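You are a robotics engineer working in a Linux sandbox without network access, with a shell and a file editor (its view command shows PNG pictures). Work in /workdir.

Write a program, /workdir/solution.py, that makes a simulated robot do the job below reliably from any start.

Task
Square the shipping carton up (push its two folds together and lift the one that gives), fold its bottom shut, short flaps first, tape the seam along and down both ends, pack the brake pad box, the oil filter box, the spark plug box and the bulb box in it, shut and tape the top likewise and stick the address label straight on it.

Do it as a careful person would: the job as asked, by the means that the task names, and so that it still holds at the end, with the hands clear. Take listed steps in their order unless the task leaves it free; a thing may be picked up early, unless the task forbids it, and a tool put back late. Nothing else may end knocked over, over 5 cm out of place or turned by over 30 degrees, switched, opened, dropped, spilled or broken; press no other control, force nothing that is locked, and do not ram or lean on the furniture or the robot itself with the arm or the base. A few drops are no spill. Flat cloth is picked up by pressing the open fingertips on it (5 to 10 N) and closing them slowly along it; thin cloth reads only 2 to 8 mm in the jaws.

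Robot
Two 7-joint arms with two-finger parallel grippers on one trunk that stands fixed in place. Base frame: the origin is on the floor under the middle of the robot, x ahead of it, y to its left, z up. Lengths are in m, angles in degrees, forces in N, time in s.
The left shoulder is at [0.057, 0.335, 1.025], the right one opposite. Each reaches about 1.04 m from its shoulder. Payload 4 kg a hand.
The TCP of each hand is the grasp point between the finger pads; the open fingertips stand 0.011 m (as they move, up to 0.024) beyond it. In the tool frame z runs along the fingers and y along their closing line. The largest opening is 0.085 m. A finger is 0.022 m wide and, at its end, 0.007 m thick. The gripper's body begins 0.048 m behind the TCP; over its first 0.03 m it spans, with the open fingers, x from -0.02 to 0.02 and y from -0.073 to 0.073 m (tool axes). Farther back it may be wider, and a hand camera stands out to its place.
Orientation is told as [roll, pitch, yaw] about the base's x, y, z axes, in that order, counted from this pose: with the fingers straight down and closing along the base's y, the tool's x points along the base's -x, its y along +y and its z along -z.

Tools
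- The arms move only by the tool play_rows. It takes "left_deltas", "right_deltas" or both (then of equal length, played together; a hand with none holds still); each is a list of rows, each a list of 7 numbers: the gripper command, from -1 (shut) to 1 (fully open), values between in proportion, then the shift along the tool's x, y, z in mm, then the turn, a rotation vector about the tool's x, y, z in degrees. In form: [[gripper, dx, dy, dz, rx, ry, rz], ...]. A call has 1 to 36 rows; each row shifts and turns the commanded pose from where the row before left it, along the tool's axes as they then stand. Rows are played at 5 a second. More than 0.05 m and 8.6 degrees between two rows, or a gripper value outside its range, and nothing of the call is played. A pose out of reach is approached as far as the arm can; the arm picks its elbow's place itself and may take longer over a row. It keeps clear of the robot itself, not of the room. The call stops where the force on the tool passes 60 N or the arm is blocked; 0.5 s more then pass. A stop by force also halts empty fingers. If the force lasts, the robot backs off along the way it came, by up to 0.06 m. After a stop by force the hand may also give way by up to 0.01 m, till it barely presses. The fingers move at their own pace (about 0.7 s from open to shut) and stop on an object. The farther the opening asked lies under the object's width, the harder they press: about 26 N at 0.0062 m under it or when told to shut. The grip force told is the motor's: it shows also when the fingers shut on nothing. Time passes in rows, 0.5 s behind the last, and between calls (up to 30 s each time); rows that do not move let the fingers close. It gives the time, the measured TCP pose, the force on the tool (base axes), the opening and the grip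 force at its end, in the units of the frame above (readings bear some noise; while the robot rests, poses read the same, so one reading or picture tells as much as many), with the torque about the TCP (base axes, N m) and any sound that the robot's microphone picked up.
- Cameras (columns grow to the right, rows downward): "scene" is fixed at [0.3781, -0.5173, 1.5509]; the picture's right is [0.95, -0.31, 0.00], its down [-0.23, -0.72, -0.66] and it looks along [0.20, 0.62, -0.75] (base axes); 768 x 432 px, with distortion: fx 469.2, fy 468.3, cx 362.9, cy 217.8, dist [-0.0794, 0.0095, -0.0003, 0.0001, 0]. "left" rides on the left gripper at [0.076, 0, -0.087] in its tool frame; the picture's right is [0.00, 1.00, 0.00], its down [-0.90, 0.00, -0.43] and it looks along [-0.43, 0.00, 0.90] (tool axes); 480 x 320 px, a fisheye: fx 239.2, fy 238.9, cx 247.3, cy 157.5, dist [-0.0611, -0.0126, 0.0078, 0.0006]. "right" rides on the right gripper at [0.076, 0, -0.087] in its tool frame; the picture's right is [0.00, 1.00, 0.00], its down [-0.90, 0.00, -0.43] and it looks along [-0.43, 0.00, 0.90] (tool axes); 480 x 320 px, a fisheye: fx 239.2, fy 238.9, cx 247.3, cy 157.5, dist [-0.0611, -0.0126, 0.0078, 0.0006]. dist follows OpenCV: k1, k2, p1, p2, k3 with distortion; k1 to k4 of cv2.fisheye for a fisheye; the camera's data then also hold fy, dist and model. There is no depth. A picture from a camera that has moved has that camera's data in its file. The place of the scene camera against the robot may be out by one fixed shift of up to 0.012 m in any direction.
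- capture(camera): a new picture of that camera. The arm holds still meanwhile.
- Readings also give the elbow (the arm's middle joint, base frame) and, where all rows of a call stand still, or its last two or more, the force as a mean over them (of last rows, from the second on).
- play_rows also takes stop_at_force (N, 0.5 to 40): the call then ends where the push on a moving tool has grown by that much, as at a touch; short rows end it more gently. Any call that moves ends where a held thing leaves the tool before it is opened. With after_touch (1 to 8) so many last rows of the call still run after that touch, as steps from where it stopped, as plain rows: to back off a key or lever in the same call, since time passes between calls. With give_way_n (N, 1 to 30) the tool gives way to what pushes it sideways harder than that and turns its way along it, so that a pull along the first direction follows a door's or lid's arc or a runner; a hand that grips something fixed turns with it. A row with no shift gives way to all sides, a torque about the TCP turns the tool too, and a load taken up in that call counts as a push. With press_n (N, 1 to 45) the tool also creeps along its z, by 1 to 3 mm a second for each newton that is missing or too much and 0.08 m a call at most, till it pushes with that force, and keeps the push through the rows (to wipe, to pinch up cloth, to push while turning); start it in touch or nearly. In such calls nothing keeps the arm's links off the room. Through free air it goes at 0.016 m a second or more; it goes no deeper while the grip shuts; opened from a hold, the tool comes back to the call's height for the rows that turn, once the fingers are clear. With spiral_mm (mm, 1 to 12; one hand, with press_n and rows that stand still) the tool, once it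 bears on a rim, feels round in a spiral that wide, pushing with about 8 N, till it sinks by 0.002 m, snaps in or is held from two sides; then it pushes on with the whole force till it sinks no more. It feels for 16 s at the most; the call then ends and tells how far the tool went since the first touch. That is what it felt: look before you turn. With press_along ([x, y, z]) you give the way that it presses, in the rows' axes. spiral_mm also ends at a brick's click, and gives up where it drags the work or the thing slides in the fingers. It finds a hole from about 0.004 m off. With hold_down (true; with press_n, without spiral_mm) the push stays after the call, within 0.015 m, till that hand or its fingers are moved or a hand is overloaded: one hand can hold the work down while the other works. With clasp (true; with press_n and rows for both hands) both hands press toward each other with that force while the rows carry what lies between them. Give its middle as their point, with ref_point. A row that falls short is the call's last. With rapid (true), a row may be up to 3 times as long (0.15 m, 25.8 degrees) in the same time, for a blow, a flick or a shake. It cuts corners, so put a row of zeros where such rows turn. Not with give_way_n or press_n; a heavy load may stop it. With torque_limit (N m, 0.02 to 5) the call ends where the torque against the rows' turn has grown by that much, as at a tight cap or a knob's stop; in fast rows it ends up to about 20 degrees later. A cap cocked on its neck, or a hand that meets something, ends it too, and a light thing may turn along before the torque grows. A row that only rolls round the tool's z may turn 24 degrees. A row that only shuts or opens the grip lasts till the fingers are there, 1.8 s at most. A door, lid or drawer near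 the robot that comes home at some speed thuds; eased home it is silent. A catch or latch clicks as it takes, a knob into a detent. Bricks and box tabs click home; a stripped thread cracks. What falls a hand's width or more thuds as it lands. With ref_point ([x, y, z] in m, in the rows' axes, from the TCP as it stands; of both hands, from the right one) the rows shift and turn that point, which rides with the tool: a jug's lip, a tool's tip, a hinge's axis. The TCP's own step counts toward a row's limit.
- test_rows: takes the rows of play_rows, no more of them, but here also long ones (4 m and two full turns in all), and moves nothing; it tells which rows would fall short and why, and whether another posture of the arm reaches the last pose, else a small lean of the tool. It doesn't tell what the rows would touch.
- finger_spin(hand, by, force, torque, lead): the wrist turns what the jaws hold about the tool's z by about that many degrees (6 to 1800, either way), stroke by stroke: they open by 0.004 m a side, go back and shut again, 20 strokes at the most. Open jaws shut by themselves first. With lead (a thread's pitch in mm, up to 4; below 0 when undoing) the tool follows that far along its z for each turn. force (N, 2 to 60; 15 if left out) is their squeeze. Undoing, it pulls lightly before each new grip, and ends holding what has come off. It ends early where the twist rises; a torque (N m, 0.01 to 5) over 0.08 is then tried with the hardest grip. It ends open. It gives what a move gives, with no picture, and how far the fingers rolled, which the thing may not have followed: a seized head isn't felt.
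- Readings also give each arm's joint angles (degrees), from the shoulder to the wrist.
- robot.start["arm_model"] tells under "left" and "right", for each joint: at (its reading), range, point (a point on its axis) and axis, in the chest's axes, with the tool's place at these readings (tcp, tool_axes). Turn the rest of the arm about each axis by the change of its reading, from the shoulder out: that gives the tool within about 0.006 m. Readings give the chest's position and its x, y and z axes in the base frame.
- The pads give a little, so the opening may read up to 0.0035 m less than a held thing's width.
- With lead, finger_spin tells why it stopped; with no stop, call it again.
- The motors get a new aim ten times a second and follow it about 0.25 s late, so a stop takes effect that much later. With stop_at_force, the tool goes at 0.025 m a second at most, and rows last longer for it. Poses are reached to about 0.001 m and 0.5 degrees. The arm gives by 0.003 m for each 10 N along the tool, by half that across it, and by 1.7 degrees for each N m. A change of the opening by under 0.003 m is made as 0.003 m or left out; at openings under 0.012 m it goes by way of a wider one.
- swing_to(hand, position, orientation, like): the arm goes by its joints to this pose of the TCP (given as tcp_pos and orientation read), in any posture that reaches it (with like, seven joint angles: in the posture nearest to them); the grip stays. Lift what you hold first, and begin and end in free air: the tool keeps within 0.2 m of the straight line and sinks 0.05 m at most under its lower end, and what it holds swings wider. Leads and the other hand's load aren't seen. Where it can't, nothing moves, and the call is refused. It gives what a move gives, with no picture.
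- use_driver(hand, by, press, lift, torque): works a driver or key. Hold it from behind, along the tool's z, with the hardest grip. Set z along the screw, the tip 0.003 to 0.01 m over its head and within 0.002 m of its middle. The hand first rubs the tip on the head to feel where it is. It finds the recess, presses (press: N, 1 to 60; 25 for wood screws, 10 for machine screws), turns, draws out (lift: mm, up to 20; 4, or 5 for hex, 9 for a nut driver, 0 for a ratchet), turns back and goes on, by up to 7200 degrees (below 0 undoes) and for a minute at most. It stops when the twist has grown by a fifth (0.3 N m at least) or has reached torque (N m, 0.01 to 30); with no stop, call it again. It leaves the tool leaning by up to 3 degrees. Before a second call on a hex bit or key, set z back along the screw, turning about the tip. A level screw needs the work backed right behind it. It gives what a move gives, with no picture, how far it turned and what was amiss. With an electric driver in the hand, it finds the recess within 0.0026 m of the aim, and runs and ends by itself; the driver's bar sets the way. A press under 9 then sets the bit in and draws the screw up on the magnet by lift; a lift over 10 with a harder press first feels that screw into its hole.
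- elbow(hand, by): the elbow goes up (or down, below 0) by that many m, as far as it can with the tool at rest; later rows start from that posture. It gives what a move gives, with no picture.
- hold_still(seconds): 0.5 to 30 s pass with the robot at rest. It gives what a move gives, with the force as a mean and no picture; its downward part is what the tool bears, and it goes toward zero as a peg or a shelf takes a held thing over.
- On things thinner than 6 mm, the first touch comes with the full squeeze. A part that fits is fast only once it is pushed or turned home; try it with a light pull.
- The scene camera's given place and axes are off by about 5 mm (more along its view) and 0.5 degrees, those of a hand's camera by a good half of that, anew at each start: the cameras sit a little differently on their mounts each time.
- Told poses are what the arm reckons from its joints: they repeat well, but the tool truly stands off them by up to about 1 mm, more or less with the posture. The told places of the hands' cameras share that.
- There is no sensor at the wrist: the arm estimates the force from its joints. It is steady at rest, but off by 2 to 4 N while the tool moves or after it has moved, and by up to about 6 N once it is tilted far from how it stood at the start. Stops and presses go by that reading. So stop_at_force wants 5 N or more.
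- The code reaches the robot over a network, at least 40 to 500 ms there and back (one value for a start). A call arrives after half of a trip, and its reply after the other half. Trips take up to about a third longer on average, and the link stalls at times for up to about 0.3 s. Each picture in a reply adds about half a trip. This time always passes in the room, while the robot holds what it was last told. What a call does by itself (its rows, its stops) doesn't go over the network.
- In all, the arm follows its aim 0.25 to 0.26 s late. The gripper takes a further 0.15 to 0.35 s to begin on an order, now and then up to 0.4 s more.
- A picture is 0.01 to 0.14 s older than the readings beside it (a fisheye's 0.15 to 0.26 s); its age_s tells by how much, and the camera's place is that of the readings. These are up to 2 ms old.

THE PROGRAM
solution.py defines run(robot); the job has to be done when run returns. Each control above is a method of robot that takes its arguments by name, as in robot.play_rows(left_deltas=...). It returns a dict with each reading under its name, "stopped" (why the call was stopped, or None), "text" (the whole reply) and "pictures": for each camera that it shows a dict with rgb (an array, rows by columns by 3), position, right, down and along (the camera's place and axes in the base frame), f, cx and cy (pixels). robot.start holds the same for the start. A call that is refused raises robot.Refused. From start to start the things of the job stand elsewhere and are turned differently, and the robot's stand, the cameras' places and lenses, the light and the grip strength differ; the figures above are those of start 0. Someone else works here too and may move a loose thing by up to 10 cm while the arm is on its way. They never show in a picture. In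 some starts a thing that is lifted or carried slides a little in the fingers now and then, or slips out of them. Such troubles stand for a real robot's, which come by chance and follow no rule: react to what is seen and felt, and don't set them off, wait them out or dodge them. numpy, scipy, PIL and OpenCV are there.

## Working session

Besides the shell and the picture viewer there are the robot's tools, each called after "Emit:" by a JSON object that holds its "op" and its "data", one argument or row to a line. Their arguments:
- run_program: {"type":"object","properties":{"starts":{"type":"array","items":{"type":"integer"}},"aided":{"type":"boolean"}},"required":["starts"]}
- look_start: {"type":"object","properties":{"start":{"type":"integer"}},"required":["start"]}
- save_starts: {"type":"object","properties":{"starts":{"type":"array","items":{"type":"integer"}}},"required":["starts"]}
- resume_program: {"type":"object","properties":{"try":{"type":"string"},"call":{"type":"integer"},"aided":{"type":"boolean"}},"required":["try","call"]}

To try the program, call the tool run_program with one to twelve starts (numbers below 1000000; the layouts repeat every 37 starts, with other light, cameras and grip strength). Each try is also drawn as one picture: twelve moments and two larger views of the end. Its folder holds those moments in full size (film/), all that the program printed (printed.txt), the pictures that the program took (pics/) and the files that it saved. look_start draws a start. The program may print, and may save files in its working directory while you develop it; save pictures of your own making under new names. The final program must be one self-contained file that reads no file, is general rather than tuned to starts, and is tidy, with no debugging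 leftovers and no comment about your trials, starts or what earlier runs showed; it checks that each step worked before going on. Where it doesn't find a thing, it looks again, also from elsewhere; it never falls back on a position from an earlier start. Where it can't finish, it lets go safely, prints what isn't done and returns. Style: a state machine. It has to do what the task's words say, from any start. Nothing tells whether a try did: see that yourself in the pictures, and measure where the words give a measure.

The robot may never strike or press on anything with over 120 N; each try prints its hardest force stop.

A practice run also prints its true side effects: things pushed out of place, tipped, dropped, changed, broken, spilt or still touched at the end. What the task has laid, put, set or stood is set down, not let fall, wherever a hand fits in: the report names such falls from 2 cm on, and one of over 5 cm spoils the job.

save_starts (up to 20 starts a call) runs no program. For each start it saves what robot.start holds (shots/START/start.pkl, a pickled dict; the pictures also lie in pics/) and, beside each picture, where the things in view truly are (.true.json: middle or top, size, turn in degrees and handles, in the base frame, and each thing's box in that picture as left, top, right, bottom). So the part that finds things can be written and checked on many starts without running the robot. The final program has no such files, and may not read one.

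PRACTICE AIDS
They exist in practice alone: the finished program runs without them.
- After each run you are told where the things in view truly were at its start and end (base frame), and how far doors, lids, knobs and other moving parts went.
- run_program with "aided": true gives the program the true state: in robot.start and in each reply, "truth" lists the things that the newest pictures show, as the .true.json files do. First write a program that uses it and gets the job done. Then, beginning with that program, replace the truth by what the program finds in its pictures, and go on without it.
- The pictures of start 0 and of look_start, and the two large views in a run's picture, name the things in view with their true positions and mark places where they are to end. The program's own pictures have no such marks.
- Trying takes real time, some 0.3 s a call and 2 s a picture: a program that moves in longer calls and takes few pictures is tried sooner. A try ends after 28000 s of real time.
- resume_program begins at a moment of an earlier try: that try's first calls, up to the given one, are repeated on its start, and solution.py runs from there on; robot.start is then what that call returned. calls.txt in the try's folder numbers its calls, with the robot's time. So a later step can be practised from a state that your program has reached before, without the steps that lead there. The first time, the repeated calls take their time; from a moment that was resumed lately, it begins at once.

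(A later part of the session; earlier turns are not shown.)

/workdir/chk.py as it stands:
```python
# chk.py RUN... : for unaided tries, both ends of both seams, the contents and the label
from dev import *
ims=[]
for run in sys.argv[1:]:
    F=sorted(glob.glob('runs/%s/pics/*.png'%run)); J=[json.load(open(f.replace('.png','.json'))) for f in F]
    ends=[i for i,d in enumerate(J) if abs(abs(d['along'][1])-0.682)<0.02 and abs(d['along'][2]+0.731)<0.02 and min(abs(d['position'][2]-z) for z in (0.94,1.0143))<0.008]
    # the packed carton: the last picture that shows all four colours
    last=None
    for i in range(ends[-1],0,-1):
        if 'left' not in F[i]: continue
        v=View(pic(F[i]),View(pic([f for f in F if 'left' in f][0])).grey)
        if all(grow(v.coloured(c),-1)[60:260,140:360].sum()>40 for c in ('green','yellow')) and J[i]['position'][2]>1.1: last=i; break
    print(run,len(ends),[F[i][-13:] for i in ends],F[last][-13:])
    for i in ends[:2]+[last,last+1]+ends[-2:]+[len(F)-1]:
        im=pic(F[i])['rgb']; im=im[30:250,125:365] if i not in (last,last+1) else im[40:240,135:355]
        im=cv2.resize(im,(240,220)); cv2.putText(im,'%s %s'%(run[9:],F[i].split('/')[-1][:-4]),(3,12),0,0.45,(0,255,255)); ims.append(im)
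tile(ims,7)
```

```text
truly, at the start (base frame, m): brake pad box middle [0.525, 0.227, 0.755], turned -92.0 degrees; shipping carton inside top [0.546, 0.048, 0.818], turned -98.0 degrees; oil filter box middle [0.502, 0.343, 0.764], turned -75.0 degrees; spark plug box middle [0.62, 0.237, 0.753], turned 160.0 degrees; bulb box middle [0.596, 0.377, 0.759], turned -75.0 degrees; address label middle [0.77, 0.284, 0.815], turned -84.0 degrees; shipping carton back bottom flap middle [0.481, -0.094, 0.751], turned to 0.0 degrees (shut 90.0, open 0.0); shipping carton right bottom flap middle [0.48, -0.13, 0.744], turned to -0.0 degrees (shut 90.0, open 0.0); shipping carton back wall middle [0.566, -0.107, 0.751], turned to 178.0 degrees (shut 90.0, open 0.0); shipping carton right wall middle [0.561, -0.142, 0.744], turned to 2.0 degrees (shut 90.0, open 0.0); shipping carton front bottom flap middle [0.502, 0.054, 0.742], turned to 0.0 degrees (shut 90.0, open 0.0); shipping carton left bottom flap middle [0.511, 0.088, 0.748], turned to 0.0 degrees (shut 90.0, open 0.0); shipping carton back top flap middle [0.652, -0.119, 0.751], turned to 0.0 degrees (shut 90.0, open 0.0); shipping carton right top flap middle [0.643, -0.153, 0.744], turned to -0.0 degrees (shut 90.0, open 0.0); shipping carton left wall middle [0.593, 0.077, 0.748], turned to 2.0 degrees (shut 90.0, open 0.0); shipping carton front top flap middle [0.673, 0.03, 0.742], turned to 0.0 degrees (shut 90.0, open 0.0)
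truly, at the end (base frame, m): shipping carton middle [0.622, -0.044, 0.79], turned -90.0 degrees; address label middle [0.584, -0.047, 0.84], turned 179.0 degrees; shipping carton front top flap middle [0.583, -0.044, 0.838], turned to 90.3 degrees (shut 90.0, open 0.0); shipping carton back top flap middle [0.506, -0.043, 0.838], turned to 90.2 degrees (shut 90.0, open 0.0); shipping carton right top flap middle [0.544, -0.117, 0.834], turned to 90.0 degrees (shut 90.0, open 0.0); shipping carton left top flap middle [0.545, 0.03, 0.834], turned to 90.0 degrees (shut 90.0, open 0.0); shipping carton back wall middle [0.468, -0.043, 0.79], turned to 90.2 degrees (shut 90.0, open 0.0); shipping carton right wall middle [0.544, -0.155, 0.79], turned to 89.8 degrees (shut 90.0, open 0.0); red tape gun middle [0.646, -0.334, 0.769], turned 7.0 degrees; label feeder middle [0.759, 0.283, 0.777], turned -85.0 degrees
truly, parts that move: shipping carton back bottom flap turns from 90 (shut) to 0 (open) degrees: 0 at the start, 0 to 90.3 on the way, 90 at the end; shipping carton right bottom flap turns from 90 (shut) to 0 (open) degrees: -0 at the start, -0 to 95.6 on the way, 89.7 at the end; shipping carton back wall turns from 90 (shut) to 0 (open) degrees: 178 at the start, 46.8 to 178 on the way, 90.2 at the end; shipping carton right wall turns from 90 (shut) to 0 (open) degrees: 2 at the start, 2 to 133.2 on the way, 89.8 at the end; shipping carton front bottom flap turns from 90 (shut) to 0 (open) degrees: 0 at the start, 0 to 90.3 on the way, 90 at the end; shipping carton left bottom flap turns from 90 (shut) to 0 (open) degrees: 0 at the start, 0 to 104.6 on the way, 89.7 at the end; shipping carton back top flap turns from 90 (shut) to 0 (open) degrees: 0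 at the start, -2.6 to 90.3 on the way, 90.2 at the end; shipping carton right top flap turns from 90 (shut) to 0 (open) degrees: -0 at the start, -0 to 90.9 on the way, 90 at the end
take_box: the oil filter box is not where it was
pack_box: the oil filter box slipped out of the fingers
take_box: the oil filter box slipped out of the fingers

start 183: the program ran to its end; ended at 899 s after 452 calls; force stops 0; side effects: none; picture: runs/083_start183/film.png
truly, at the start (base frame, m): brake pad box middle [0.497, 0.213, 0.755], turned -27.0 degrees; shipping carton inside top [0.572, 0.01, 0.818], turned -90.0 degrees; oil filter box middle [0.525, 0.326, 0.764], turned -104.0 degrees; spark plug box middle [0.609, 0.19, 0.753], turned 81.0 degrees; bulb box middle [0.599, 0.313, 0.759], turned -98.0 degrees; address label middle [0.743, 0.211, 0.815], turned -107.0 degrees; shipping carton back bottom flap middle [0.528, -0.14, 0.751], turned to 0.0 degrees (shut 90.0, open 0.0); shipping carton right bottom flap middle [0.532, -0.175, 0.744], turned to -0.0 degrees (shut 90.0, open 0.0); shipping carton front bottom flap middle [0.528, 0.01, 0.742], turned to 0.0 degrees (shut 90.0, open 0.0); shipping carton left bottom flap middle [0.532, 0.045, 0.748], turned to 0.0 degrees (shut 90.0, open 0.0); shipping carton back wall middle [0.614, -0.14, 0.751], turned to 178.0 degrees (shut 90.0, open 0.0); shipping carton right wall middle [0.614, -0.175, 0.744], turned to 2.0 degrees (shut 90.0, open 0.0); shipping carton left wall middle [0.615, 0.045, 0.748], turned to 2.0 degrees (shut 90.0, open 0.0); shipping carton back top flap middle [0.701, -0.14, 0.751], turned to 0.0 degrees (shut 90.0, open 0.0); shipping carton right top flap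 middle [0.697, -0.175, 0.744], turned to -0.0 degrees (shut 90.0, open 0.0); shipping carton front top flap middle [0.701, 0.01, 0.742], turned to 0.0 degrees (shut 90.0, open 0.0)
truly, at the end (base frame, m): shipping carton middle [0.621, -0.124, 0.79], turned -91.0 degrees; address label middle [0.584, -0.125, 0.84], turned 179.0 degrees; shipping carton front top flap middle [0.583, -0.124, 0.838], turned to 90.3 degrees (shut 90.0, open 0.0); shipping carton back top flap middle [0.505, -0.123, 0.838], turned to 90.2 degrees (shut 90.0, open 0.0); shipping carton left top flap middle [0.545, -0.049, 0.834], turned to 90.0 degrees (shut 90.0, open 0.0); shipping carton right top flap middle [0.543, -0.197, 0.834], turned to 90.0 degrees (shut 90.0, open 0.0); shipping carton back wall middle [0.467, -0.122, 0.79], turned to 90.2 degrees (shut 90.0, open 0.0); shipping carton left wall middle [0.546, -0.011, 0.79], turned to 89.8 degrees (shut 90.0, open 0.0); shipping carton right wall middle [0.542, -0.235, 0.79], turned to 89.8 degrees (shut 90.0, open 0.0); red tape gun middle [0.65, -0.436, 0.769], turned -15.0 degrees; label feeder middle [0.731, 0.214, 0.777], turned -107.0 degrees; green work shorts middle [0.951, -0.116, 0.77], its own corners (two of the hem, then the upper outer ends) [[0.902, -0.107, 0.741], [0.906, -0.218, 0.741], [1.024, -0.239, 0.744], [1.048, -0.098, 0.743]], the middle of its top edge [0.974, -0.196, 0.741], 19% lying open
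truly, parts that move: shipping carton back bottom flap turns from 90 (shut) to 0 (open) degrees: 0 at the start, 0 to 90.3 on the way, 90 at the end; shipping carton right bottom flap turns from 90 (shut) to 0 (open) degrees: -0 at the start, -0 to 95.9 on the way, 89.7 at the end; shipping carton front bottom flap turns from 90 (shut) to 0 (open) degrees: 0 at the start, 0 to 90.3 on the way, 90 at the end; shipping carton left bottom flap turns from 90 (shut) to 0 (open) degrees: 0 at the start, 0 to 104.5 on the way, 89.7 at the end; shipping carton back wall turns from 90 (shut) to 0 (open) degrees: 178 at the start, 47.4 to 178 on the way, 90.2 at the end; shipping carton right wall turns from 90 (shut) to 0 (open) degrees: 2 at the start, 2 to 132.6 on the way, 89.8 at the end; shipping carton left wall turns from 90 (shut) to 0 (open) degrees: 2 at the start, 2 to 132.6 on the way, 89.8 at the end; shipping carton back top flap turns from 90 (shut) to 0 (open) degrees: 0 at the start, -1.5 to 90.3 on the way, 90.2 at the end

start 184: the program ran to its end; ended at 911 s after 434 calls; force stops 0; side effects: none; picture: runs/083_start184/film.png
truly, at the start (base frame, m): brake pad box middle [0.486, 0.195, 0.755], turned -101.0 degrees; shipping carton inside top [0.531, 0.018, 0.818], turned -94.0 degrees; oil filter box middle [0.536, 0.306, 0.764], turned -102.0 degrees; spark plug box middle [0.582, 0.203, 0.753], turned -176.0 degrees; bulb box middle [0.617, 0.34, 0.759], turned -80.0 degrees; address label middle [0.742, 0.281, 0.815], turned -100.0 degrees; shipping carton back wall middle [0.562, -0.134, 0.751], turned to 178.0 degrees (shut 90.0, open 0.0); shipping carton back bottom flap middle [0.476, -0.128, 0.751], turned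 to 0.0 degrees (shut 90.0, open 0.0); shipping carton right wall middle [0.56, -0.169, 0.744], turned to 2.0 degrees (shut 90.0, open 0.0); shipping carton right bottom flap middle [0.478, -0.163, 0.744], turned to -0.0 degrees (shut 90.0, open 0.0); shipping carton back top flap middle [0.648, -0.14, 0.751], turned to 0.0 degrees (shut 90.0, open 0.0); shipping carton right top flap middle [0.642, -0.175, 0.744], turned to -0.0 degrees (shut 90.0, open 0.0); shipping carton front bottom flap middle [0.487, 0.022, 0.742], turned to 0.0 degrees (shut 90.0, open 0.0); shipping carton left wall middle [0.576, 0.05, 0.748], turned to 2.0 degrees (shut 90.0, open 0.0); shipping carton left bottom flap middle [0.493, 0.056, 0.748], turned to 0.0 degrees (shut 90.0, open 0.0); shipping carton front top flap middle [0.659, 0.009, 0.742], turned to 0.0 degrees (shut 90.0, open 0.0)
truly, at the end (base frame, m): shipping carton middle [0.619, -0.068, 0.79], turned -91.0 degrees; address label middle [0.583, -0.07, 0.84], turned -180.0 degrees; shipping carton front top flap middle [0.581, -0.068, 0.838], turned to 90.3 degrees (shut 90.0, open 0.0); shipping carton back top flap middle [0.503, -0.067, 0.838], turned to 90.2 degrees (shut 90.0, open 0.0); shipping carton right top flap middle [0.541, -0.141, 0.834], turned to 90.0 degrees (shut 90.0, open 0.0); shipping carton left top flap middle [0.543, 0.006, 0.834], turned to 90.0 degrees (shut 90.0, open 0.0); shipping carton back wall middle [0.465, -0.066, 0.79], turned to 90.2 degrees (shut 90.0, open 0.0); shipping carton right wall middle [0.54, -0.179, 0.79], turned to 89.8 degrees (shut 90.0, open 0.0); shipping carton left wall middle [0.544, 0.045, 0.79], turned to 89.8 degrees (shut 90.0, open 0.0); red tape gun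 middle [0.676, -0.357, 0.769], turned 25.0 degrees; label feeder middle [0.732, 0.282, 0.777], turned -100.0 degrees; green work shorts middle [0.951, -0.115, 0.77], its own corners (two of the hem, then the upper outer ends) [[0.902, -0.106, 0.741], [0.906, -0.218, 0.741], [1.024, -0.239, 0.744], [1.048, -0.098, 0.743]], the middle of its top edge [0.974, -0.196, 0.741], 19% lying open
truly, parts that move: shipping carton back wall turns from 90 (shut) to 0 (open) degrees: 178 at the start, 46.9 to 178 on the way, 90.2 at the end; shipping carton back bottom flap turns from 90 (shut) to 0 (open) degrees: 0 at the start, 0 to 90.3 on the way, 90 at the end; shipping carton right wall turns from 90 (shut) to 0 (open) degrees: 2 at the start, 2 to 133.1 on the way, 89.8 at the end; shipping carton right bottom flap turns from 90 (shut) to 0 (open) degrees: -0 at the start, -0 to 95.1 on the way, 89.7 at the end; shipping carton back top flap turns from 90 (shut) to 0 (open) degrees: 0 at the start, -1.1 to 90.3 on the way, 90.2 at the end; shipping carton right top flap turns from 90 (shut) to 0 (open) degrees: -0 at the start, -0 to 93.8 on the way, 90 at the end; shipping carton front bottom flap turns from 90 (shut) to 0 (open) degrees: 0 at the start, 0 to 90.3 on the way, 90 at the end; shipping carton left wall turns from 90 (shut) to 0 (open) degrees: 2 at the start, 2 to 133.1 on the way, 89.8 at the end
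take_box: the oil filter box is not where it was
```

```bash
cd /workdir && python3 chk.py 083_start173 083_start174 083_start175 083_start176 083_start177 083_start178 && cp v/a.png v/c083a.png && python3 chk.py 083_start179 083_start180 083_start181 083_start182 083_start183 083_start184 && cp v/a.png v/c083b.png; for d in runs/082_* runs/083_*; do echo "$d: $(cat $d/printed.txt | tr '\n' ';')"; done
```

```text
083_start173 4 ['/195_left.png', '196_right.png', '/434_left.png', '435_right.png'] /326_left.png
083_start174 4 ['/194_left.png', '195_right.png', '/452_left.png', '453_right.png'] /344_left.png
083_start175 4 ['/206_left.png', '207_right.png', '/463_left.png', '464_right.png'] /358_left.png
083_start176 4 ['/192_left.png', '193_right.png', '/437_left.png', '438_right.png'] /325_left.png
083_start177 4 ['/207_left.png', '208_right.png', '/447_left.png', '448_right.png'] /338_left.png
083_start178 4 ['/191_left.png', '192_right.png', '/431_left.png', '432_right.png'] /322_left.png
083_start179 4 ['/193_left.png', '194_right.png', '/435_left.png', '436_right.png'] /324_left.png
083_start180 4 ['/195_left.png', '196_right.png', '/438_left.png', '439_right.png'] /332_left.png
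083_start181 4 ['/206_left.png', '207_right.png', '/454_left.png', '455_right.png'] /345_left.png
083_start182 6 ['/193_left.png', '194_right.png', '/300_left.png', '301_right.png', '/610_left.png', '611_right.png'] /501_left.png
083_start183 4 ['/196_left.png', '197_right.png', '/474_left.png', '475_right.png'] /346_left.png
083_start184 4 ['/185_left.png', '186_right.png', '/457_left.png', '458_right.png'] /351_left.png
runs/082_start161: 
runs/082_start162: take_box: the spark plug box is not where it was;
runs/082_start163: 
runs/082_start164: 
runs/082_start165: 
runs/082_start166: 
runs/082_start167: 
runs/082_start168: 
runs/082_start169: 
runs/082_start170: 
runs/082_start171: 
runs/082_start172: 
runs/083_start173: 
runs/083_start174: 
runs/083_start175: 
runs/083_start176: 
runs/083_start177: 
runs/083_start178: 
runs/083_start179: 
runs/083_start180: 
runs/083_start181: 
runs/083_start182: take_box: the oil filter box is not where it was;pack_box: the oil filter box slipped out of the fingers;take_box: the oil filter box slipped out of the fingers;
runs/083_start183: 
runs/083_start184: take_box: the oil filter box is not where it was;
```

View /workdir/runs/083_start182/film.png

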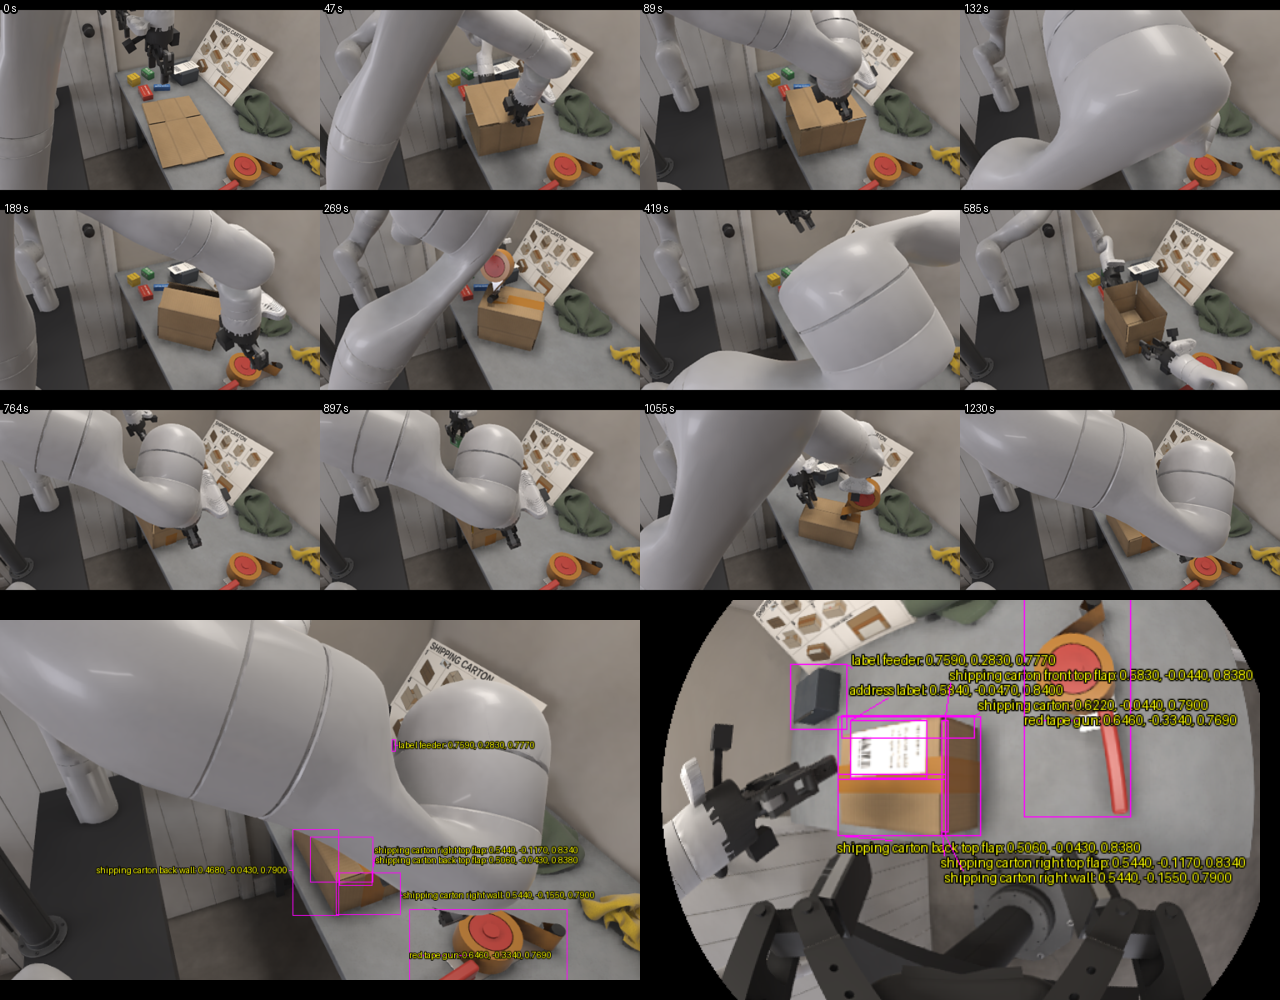

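View /workdir/v/c083a.png

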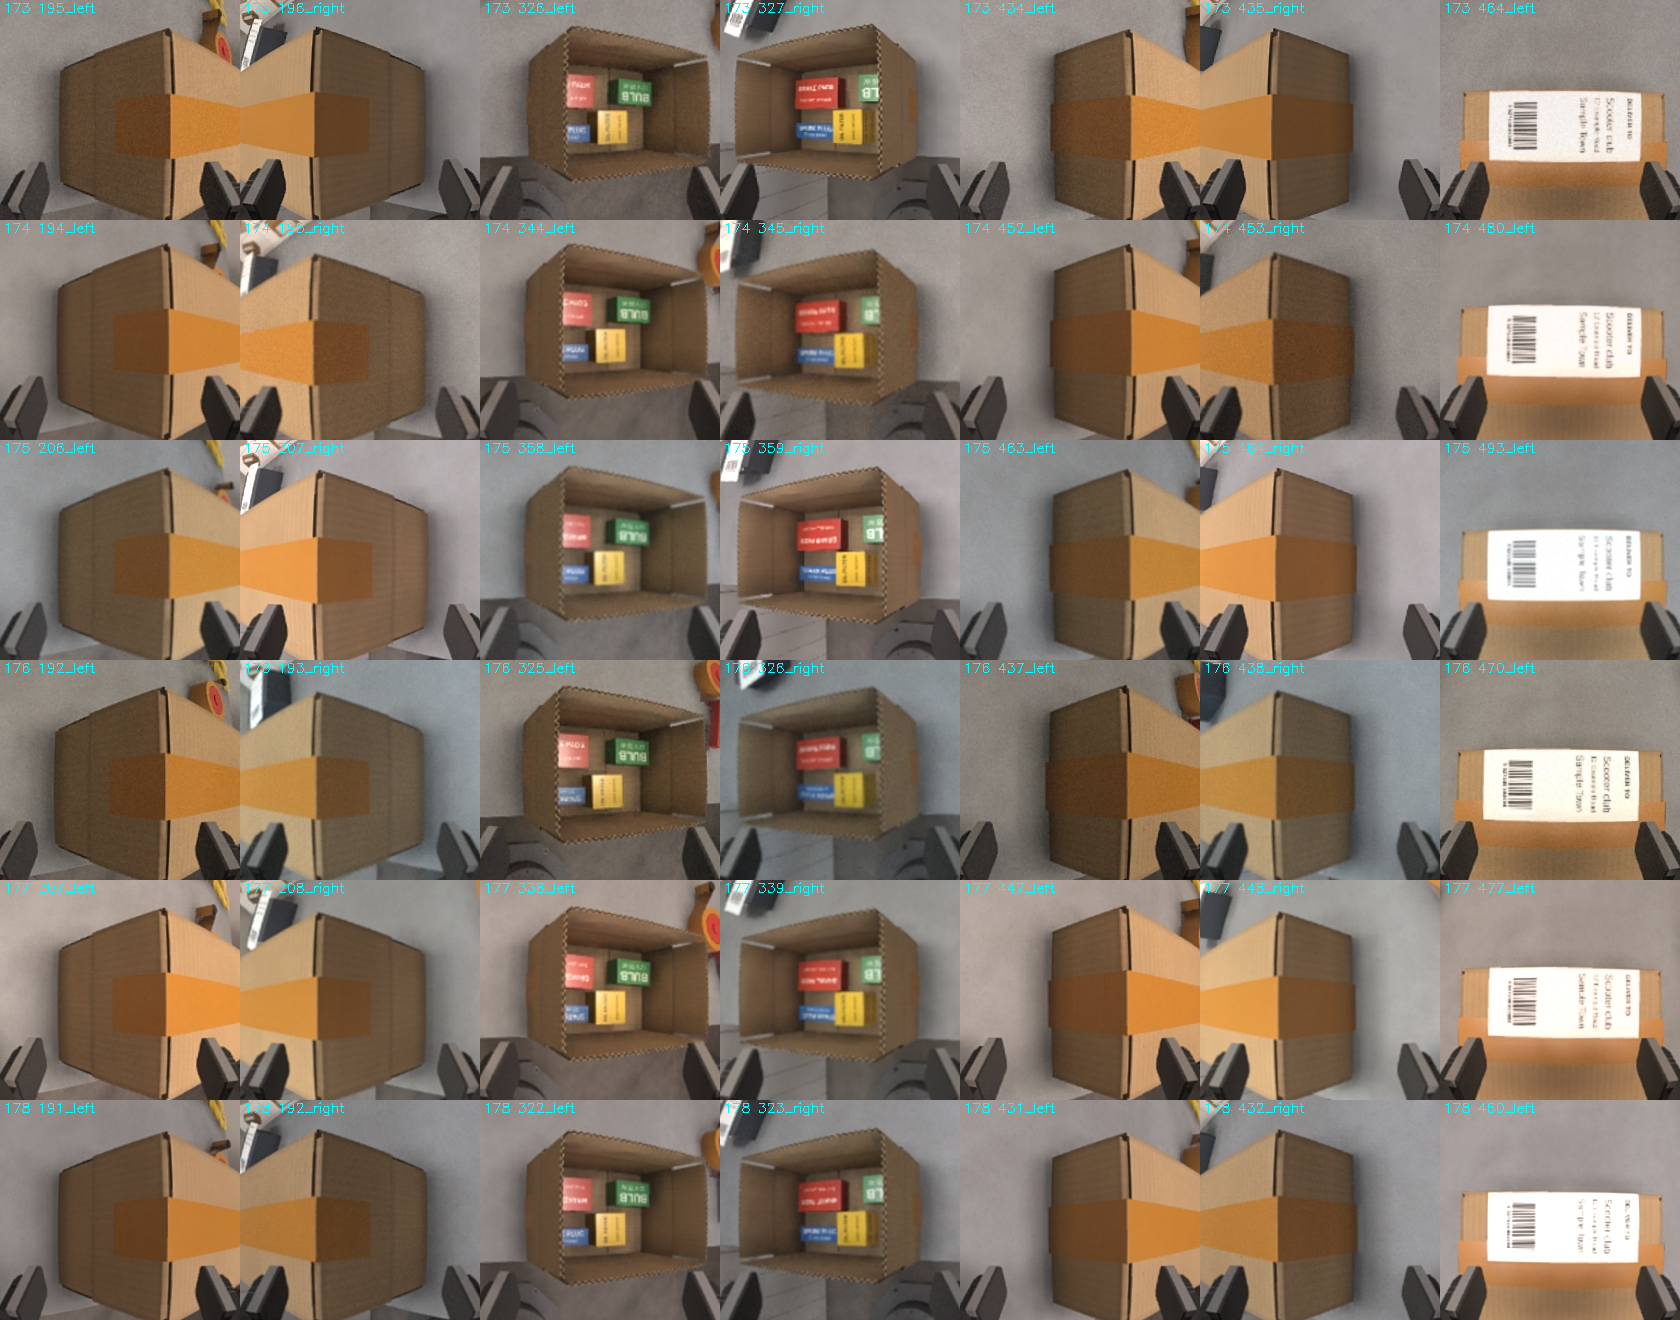

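View /workdir/v/c083b.png

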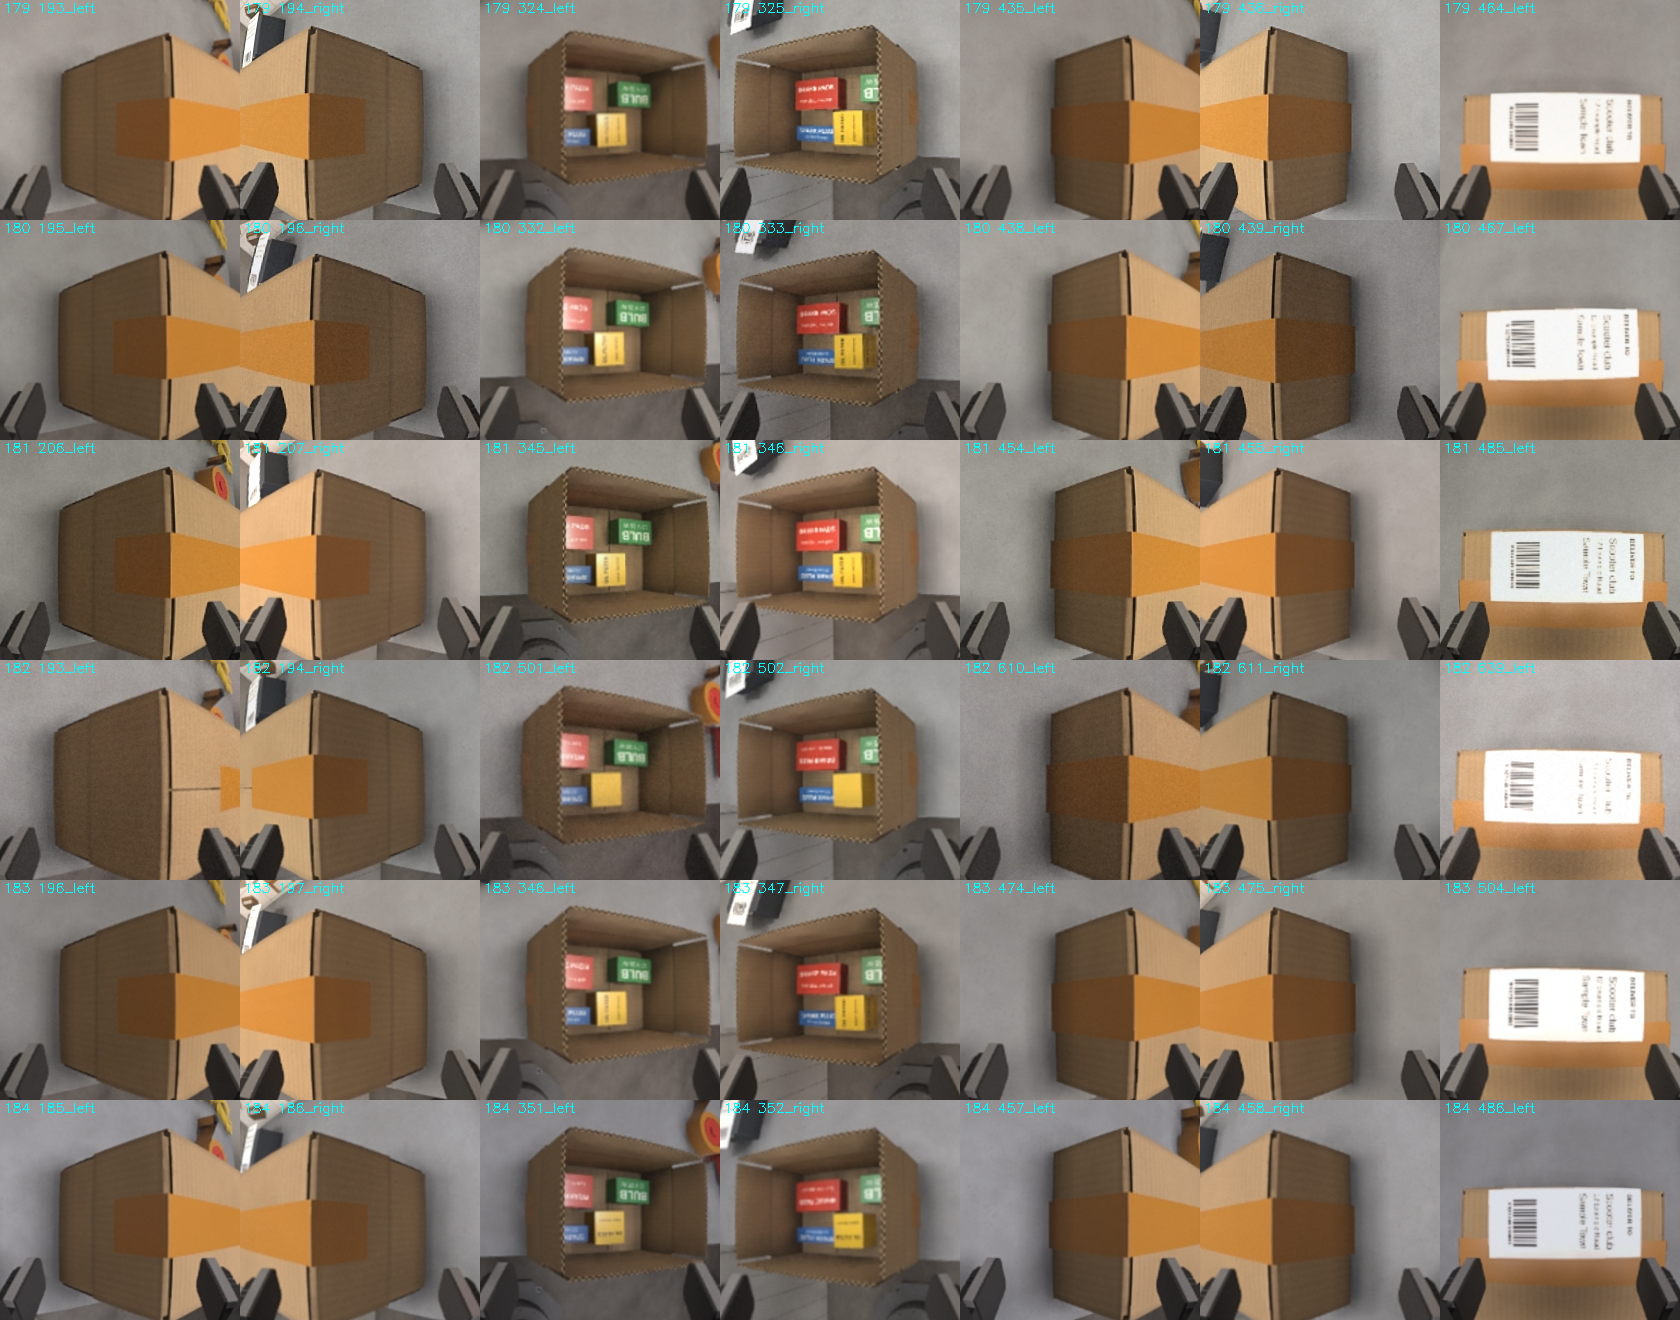

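```bash
cd /workdir && cat src/job.py | sed -n 1,330p
```

```text
# ---------------------------------------------------------------- the job

class Job:
    """The states of the job. Each returns the next state, or raises Trouble and is then begun anew."""

    def __init__(self, robot):
        self.arms = Arms(robot)
        self.eyes = Eyes(robot, self.arms)
        self.edge = self.wall = self.lane = self.berth = None
        self.carton = self.gun = self.gun_home = self.grip = self.label = self.way = None
        self.boxes, self.shear, self.skewed, self.upright = {}, 0, 0, False

    # ------------------------------------------------------------ helpers

    @staticmethod
    def paths(frame, pose, values):
        """Both hands' paths through pose(side, value), given in the frame."""
        return {hand: [frame @ pose(side, value) for value in values] for hand, side in SIDE.items()}

    def come_down(self, height, **paths):
        """Brings the hands to the start of their paths from a safe height."""
        self.arms.reach(**{hand: [path[0].at_height(max(height, path[0].p[2])), *path] for hand, path in paths.items()})
        self.arms.move(speed=0.12, wait=0.2, **{hand: path[0] for hand, path in paths.items()})

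    def go_up(self, height, *hands):
        self.arms.move(**{hand: self.arms.aim[hand].at_height(max(height, self.arms.aim[hand].p[2]))
                          for hand in hands or SIDE})

    def blocks(self, but=None):
        """The things on the left of the table, as (pose, size)."""
        return [(self.label + -0.003 * Z, (*LABEL, 0.01)), (self.label.at_height(TABLE + FEEDER[2] / 2), FEEDER),
                (Pose([0, self.wall + 0.5, 0]), (4, 1, 4)), *(box for name, box in self.boxes.items() if name != but)]

    def find_boxes(self):
        """The next box has to be found; the others may lie hidden under it."""
        for name in self.boxes:
            try:
                self.boxes[name] = self.eyes.box(name, self.boxes, self.label, self.carton)
            except Trouble:
                if name == next(iter(self.boxes)):
                    raise

    def choose_lane(self):
        """The carton is worked on midway between the tape gun and the things on the left."""
        self.lane = (rightmost(self.blocks()) + (self.gun @ gun_shape())[..., 1].max() + 0.017) / 2

    def carton_block(self):
        return self.carton, 2 * vec(HALF_WIDTH, HALF_LENGTH, OPEN_END)

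    def box_way(self, name, ways, *blocks):
        """The best way of one kind to handle a box among the other things."""
        blocks = [*blocks, self.carton_block(), *self.blocks(but=name)]
        return self.arms.best_way('left', ways(name, *self.boxes[name], blocks))

    def close_in(self, name, hand):
        """Brings the left hand down to a box, after a last look at it."""
        pose, size = self.boxes[name]
        self.arms.move(left=[hand.back(0.08), hand.back(0.05)], speed=0.12, wait=0.2)
        view = self.eyes.view('left')
        view.clear &= ~view.covered(np.concatenate([self.label @ label_shape(), self.carton @ carton_shape(lower=90)]))
        self.eyes.expect(name, box_patch(view, name, pose), pose @ cuboid(size), 0.003)
        if self.arms.move(left=hand, touch=10):
            raise Trouble(f'something is in the way of the {name}')

    def step_aside(self, hand):
        self.arms.reach(**{hand: viewing(SIDE[hand], self.carton.at_height(0.79).p) + SIDE[hand] * 0.12 * Y})

    def look(self):
        """Finds the standing carton; returns the angles of its upper flaps."""
        self.carton, flaps = self.eyes.carton(self.carton, fit_standing)
        return flaps

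    def roll(self, start, end, camera, tilts, lift):
        """Clasps the end walls and rolls the carton about its length."""
        begin = self.carton.at_height(0)
        goal = level(self.edge + 0.11, self.lane, 0)

        def pose(side, share, gap, rise):
            roll, (x, y, _) = start + share * (end - start), begin.p + share * (goal.p - begin.p)
            hand = clasping(side, roll + camera, np.interp(share, [0, 1], tilts), gap) + turn(Y, roll) @ (0.008 * Z)
            return level(x, y, middle_height(roll) + rise, (1 - share) * begin.yaw) @ hand

        def paths(*stations):
            return {hand: [pose(side, *station) for station in stations] for hand, side in SIDE.items()}

        carried = [(share, -0.006, lift) for share in np.linspace(0, 1, abs(end - start) // 6)]
        self.come_down(1.04, **paths((0, 0.02, 0), *carried))
        self.arms.move(**paths((0, -0.006, 0)), speed=0.03)
        self.arms.move(**paths(*carried), speed=0.1)
        self.arms.move(**paths((1, -0.006, 0), (1, 0.02, 0)), speed=0.04)
        self.carton = goal.at_height(middle_height(end))
        self.go_up(1.04)

    def place(self, depth, y, yaw):
        """Sees to it that the carton stands so far from the table's edge, lifting it by its end walls."""
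        def paths(*stations):
            return {hand: [steering(carton, side, gap) for carton, gap in stations] for hand, side in SIDE.items()}

        for _ in range(4):
            flaps = self.look()
            start, goal = self.carton, level(self.edge + depth, y, self.carton.p[2], yaw)
            if steps(start, goal, 0.012, 3) == 1:
                return flaps
            carried = [(carton + 0.006 * Z, -0.007) for carton in [start, *between(start, goal, 8)]]
            self.come_down(1.02, **paths((start, 0.022), *carried))
            self.arms.move(**paths((start, -0.007)), speed=0.03)
            self.arms.move(**paths(*carried, (goal, -0.007)), speed=0.07)
            self.arms.move(**paths((goal, 0.022)), speed=0.04)
            self.carton = goal
            self.go_up(1.04)
        raise Trouble('the carton does not go where it is put')

    def hold_lid(self, pose):
        self.arms.move(speed=0.07, left=[self.arms.aim['left'] + 0.036 * Z,
                                         *(self.carton @ pose(z) for z in (0.022, -0.014))])

    def taping_way(self, grip):
        return [self.carton @ gun_at(*station) @ grip for station in TAPE_WAY]

    def make_ready(self, way):
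        """If the right arm is in no posture to lead the gun along the way, it takes one high over the table."""
        if self.arms.strain('right', way) > 8:
            self.go_up(1.17, 'right')
            self.come_down(1.17, right=way)

    def lead_gun(self, stations, speed):
        self.arms.move(right=[self.carton @ gun_at(*station) @ self.grip for station in stations], speed=speed)

    def roller(self):
        """Where the held gun's roller is, in the carton's frame."""
        return (self.carton.inv() @ self.arms.pose('right') @ self.grip.inv()).p

    def lay_tape(self, stations, normal):
        """Runs the roller over one face. At each station it makes up for how the gun has moved in the fingers."""
        def hand(station, deeper):
            return self.carton @ (gun_on(*station, normal) + -deeper * normal) @ self.grip

        self.arms.move(right=hand(stations[0], 0), speed=0.035)
        for here, there in zip(stations, stations[1:]):
            seen, lifted = by_roller(self.grip, self.eyes.gun_grip()), []
            if np.linalg.norm(seen.p - self.grip.p) > 0.009:
                lifted.append(hand(here, -0.012))
                self.grip = seen
                lifted.append(hand(here, -0.012))
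            play = np.clip(ROLLER - normal @ (self.roller() - gun_at(*here).p), -0.003, 0.016)
            self.arms.move(right=[*lifted, hand(here, play), hand(there, play)], speed=0.04)

    def carry_gun(self, rest, hand, way, further):
        """Takes the gun with the hand so placed and carries it along the way, in a posture fit to go further."""
        self.arms.reach(right=[*descent(hand.jaws(0.06)), *way, *further])
        self.arms.move(right=hand.back(0.08).jaws(0.06), speed=0.12, wait=0.2)
        if rest == ON_BACK:
            self.eyes.expect('tape gun', gun_patch(self.eyes.view('right'), self.gun), self.gun @ gun_shape())
        self.arms.move(right=hand.jaws(0.06), speed=0.06)
        self.arms.grasp('right', 'tape gun', 0, 0.033, play=0.016)  # the handle, taken flat or across its corners
        self.grip = resting(self.gun, rest).inv() @ hand
        self.arms.move(right=way[0], speed=0.05)
        self.arms.move(right=way, speed=0.1)

    def lay_gun_down(self, hand):
        self.arms.move(right=hand, touch=15)
        self.arms.release('right', hand.w or 0.06)
        self.arms.move(right=descent(self.arms.aim['right'])[::-1], speed=0.1)

    # ------------------------------------------------------------ states

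    def survey(self):
        self.edge, self.carton, self.gun, self.label, self.boxes = self.eyes.survey()
        self.gun_home = self.gun
        self.wall = max(pose.p[1] for pose, _ in self.boxes.values()) + 0.115
        self.arms.kin['left'].elbow_limit = max(0.4, self.wall - 0.065)
        self.choose_lane()
        return self.lay_out

    def check_boxes(self):
        """Looks whether a box has been moved into the way."""
        self.step_aside('right')
        self.find_boxes()
        self.choose_lane()
        return self.lay_out

    def lay_out(self):
        """Slides the flat carton to where both folds have room for a hand."""
        flat, (self.shear,) = self.eyes.carton(self.carton, fit_lying)
        self.carton = flat
        if self.shear > 83:
            self.carton = flat.at_height(middle_height(90))
            return self.stand
        if self.shear > 15:
            return self.square
        blocks = self.blocks() + [(self.gun @ part, size) for part, size in GUN_PARTS]
        hands = [on_fold(side, 2, 0.02) for side in SIDE.values()]
        points = np.concatenate([borders(flat_shape()).reshape(-1, 3), *(hand @ hand_points(hand.w) for hand in hands)])
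        ideal = vec(self.edge + 0.125, self.lane + 0.015, TABLE)

        def merit(place):
            room = min(clearance(place @ points, blocks), 0.015)
            return room + 3 * min(room - 0.004, 0) - np.linalg.norm(place.p - ideal) / 12 - abs(place.yaw) / 2000

        goal = max((level(*ideal + vec(x, y, 0), yaw) for x in (-0.04, -0.02, 0, 0.02)
                    for y in np.linspace(-0.04, 0.04, 17) for yaw in (-10, 0, 10)), key=merit)
        if merit(flat) > merit(goal) - 0.005 or steps(flat, goal, 0.004, 2) == 1:
            return self.square
        self.come_down(0.9, **self.paths(flat, on_flat, [0.04]))
        self.eyes.expect('carton', self.eyes.view('left').patch('brown', flat.p, 0.2), flat @ flat_shape())
        self.arms.move(**self.paths(flat, on_flat, [0]), speed=0.05)
        slide = between(flat, goal + 0.005 * unit(goal.p - flat.p), 3)  # the arms give by that much before it moves
        self.arms.move(speed=0.06, spin=15, **{hand: [place @ on_flat(side, 0) for place in slide]
                                               for hand, side in SIDE.items()})
        self.carton = goal
        self.go_up(0.85)
        return self.lay_out

    def square(self):
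        """Pushes the folds together, lifts the right one and breaks the creases, so that the carton stays square."""
        arms, start = self.arms, self.shear if self.shear > 15 else 2
        flat = self.carton @ Pose(-np.mean(fold_places(start), 0) * Y)
        self.come_down(0.9, **{hand: [flat @ on_fold(side, start, 0.02) + 0.055 * Z, flat @ on_fold(side, 94)]
                               for hand, side in SIDE.items()})
        self.eyes.expect('carton', self.eyes.view('left').patch('brown', flat.p, 0.2), self.carton @ lying_shape(start))
        if arms.move(**self.paths(flat, lambda side, gap: on_fold(side, start, gap) + 0.004 * Z, [0.02]), touch=15):
            raise Trouble('something lies beside the folds')
        arms.move(**self.paths(flat, lambda side, gap: on_fold(side, start, gap), [0.02, 0]), speed=0.06)
        arms.move(**self.paths(flat, on_fold, np.linspace(start + 3, 94, 29)))
        arms.move(right=[flat @ on_roof(96, 0.011, w) for w in np.linspace(0.03, 0.06, 7)], speed=0.04)
        arms.move(left=[arms.aim['left'] + vec(0, 0.02, 0.02), arms.aim['left'] + vec(0, 0.10, 0.24)])
        arms.move(right=[flat @ on_roof(shear, np.interp(shear, [100, 130], [0.011, 0.004]))
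                         for shear in np.linspace(96, 131, 12)])
        arms.pause(10)
        arms.move(right=[flat @ on_roof(shear, 0.004) for shear in np.linspace(131, 90, 12)])
        arms.move(right=[flat @ on_roof(85, -0.008), flat @ on_roof(80, -0.05)], speed=0.04)
        self.carton = flat @ Pose(-0.015 * Y)
        return self.check_boxes

    def stand(self):
        """Stands the carton bottom up."""
        self.carton, roll = self.eyes.carton(self.carton, partial(fit_rolled, False))
        if roll == 180:
            return self.fold
        self.roll(90, 180, -70, (22, 3), 0.008)
        return self.stand

    def fold(self):
        """Folds the short flaps in, keeps them down with one hand and folds the long flaps over them."""
        near, _, far, _ = self.look()
        if min(near, far) > 35:
            return self.take_gun
        arms, carton = self.arms, self.carton
        above = carton.p[2] + OPEN_END + 0.05
        if max(near, far) < 25:
            self.come_down(above, **{hand: [carton @ on_short_flap(side, 0, -0.025), carton @ on_short_flap(side, 100)]
                                     for hand, side in SIDE.items()})
            arms.move(**self.paths(carton, on_short_flap, np.linspace(0, 100, 13)))
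            arms.move(left=[carton @ on_both_short_flaps(w) for w in np.linspace(0.002, OPEN, 14)])
        for hand, dip in (('right', 0.017), ('left', 0.011)):
            self.go_up(above, hand)
            path = [carton @ on_long_flap(SIDE[hand], angle) for angle in np.linspace(0, 90, 12)]
            self.come_down(above, **{hand: [carton @ on_long_flap(SIDE[hand], 0, -0.02), *path]})
            arms.move(**{hand: [*path, carton @ on_long_flap(SIDE[hand], 90, dip)]})
        arms.pause(6)
        arms.move(**self.paths(carton, on_long_flap, np.linspace(80, 30, 6)))
        self.go_up(above)
        return self.fold

    def take_gun(self):
        """Moves and turns the carton so that both arms reach all of its seam, and picks up the tape gun."""
        y = np.clip(-0.06, self.lane - 0.035, max(self.lane, rightmost(self.blocks()) - 0.21))
        self.place(max(0.115, 0.61 - self.edge), y, np.interp(y, [-0.14, -0.06, 0], [41, 49, 52]))
        self.gun, rest = self.eyes.gun(self.gun)
        if rest != ON_BACK:
            return self.check_gun
        way = low_way(self.gun @ GUN_GRIP, self.taping_way(GUN_GRIP)[0], GUN_GRIP)
        self.carry_gun(rest, self.gun @ GUN_GRIP, way, self.taping_way(GUN_GRIP) + way[::-1])
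        self.grip = self.eyes.gun_grip()
        if steps(self.grip, GUN_GRIP, 0.012, 15) > 1:
            raise Trouble('the tape gun has shifted in the fingers')
        self.make_ready(self.taping_way(self.grip))
        return self.tape

    def tape(self):
        """Holds the long flaps shut and runs the gun up one end, along the seam and down the other end."""
        arms, carton = self.arms, self.carton
        press = [carton @ astride_seam(z, w) for z, w in
                 ((0.09, OPEN), (0.014, OPEN), (0.008, 0.065), (0.002, 0.045), (-0.014, 0.045))]
        arms.reach(left=[*press, carton @ beside_seam(0), carton @ behind_gun(0)])
        arms.move(left=press, speed=0.05)
        self.lead_gun(TAPE_APPROACH, 0.12)
        self.lay_tape(FIRST_END, -Y)
        self.lead_gun(FIRST_CORNER, 0.035)
        self.lay_tape(SEAM_START, Z)
        self.hold_lid(beside_seam)
        self.lay_tape(SEAM_REST, Z)
        self.hold_lid(behind_gun)
        self.lead_gun(LAST_CORNER, 0.035)
        self.lay_tape(LAST_END, Y)
        return self.leave_seam

    def leave_seam(self):
        """Takes both hands off the carton, from wherever the gun has got to. Pulling it away cuts the tape."""
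        arms, carton, (_, y, z) = self.arms, self.carton, self.roller()
        if y > 0.09 and z < LID - 0.02:
            self.lead_gun(TAPE_CUT[:1], 0.06)
            way_back = TAPE_CUT + TAPE_RETURN
        else:
            away = carton.R @ vec(0, np.sign(y) * 0.02, max(0, LID + 0.068 - z))
            arms.move(right=arms.aim['right'] + away, speed=0.06)
            way_back = [station for station in TAPE_RETURN if station[0] < y] + TAPE_RETURN[-1:]
        if arms.aim['left'].p[2] < carton.p[2] + LID + 0.1:
            arms.move(left=[arms.aim['left'] + 0.036 * Z, carton @ beside_seam(0.06),
                            carton @ beside_seam(0.15) + 0.2 * Y])
        self.lead_gun(way_back, 0.12)
        return self.put_gun_back

    def put_gun_back(self):
        """Lays the tape gun down where it was found."""
        if 'right' in self.arms.holding:
            with suppress(Trouble):
                self.grip = self.eyes.gun_grip()
            way = low_way(self.arms.aim['right'], self.gun_home @ self.grip, self.grip)
            self.make_ready(way)
            self.arms.move(right=way, speed=0.1)
            self.lay_gun_down(self.gun_home @ self.grip)
        return self.check_gun

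    def check_gun(self):
        """Sees to it that the tape gun lies as it was found, also if it has slipped out of the fingers."""
        arms = self.arms
        if 'right' in arms.holding:
            self.lay_gun_down(arms.aim['right'].at_height(GUN_HEIGHT))
        under_hand = self.gun_home + (arms.aim['right'].p - self.gun_home @ GUN_GRIP.p)
```

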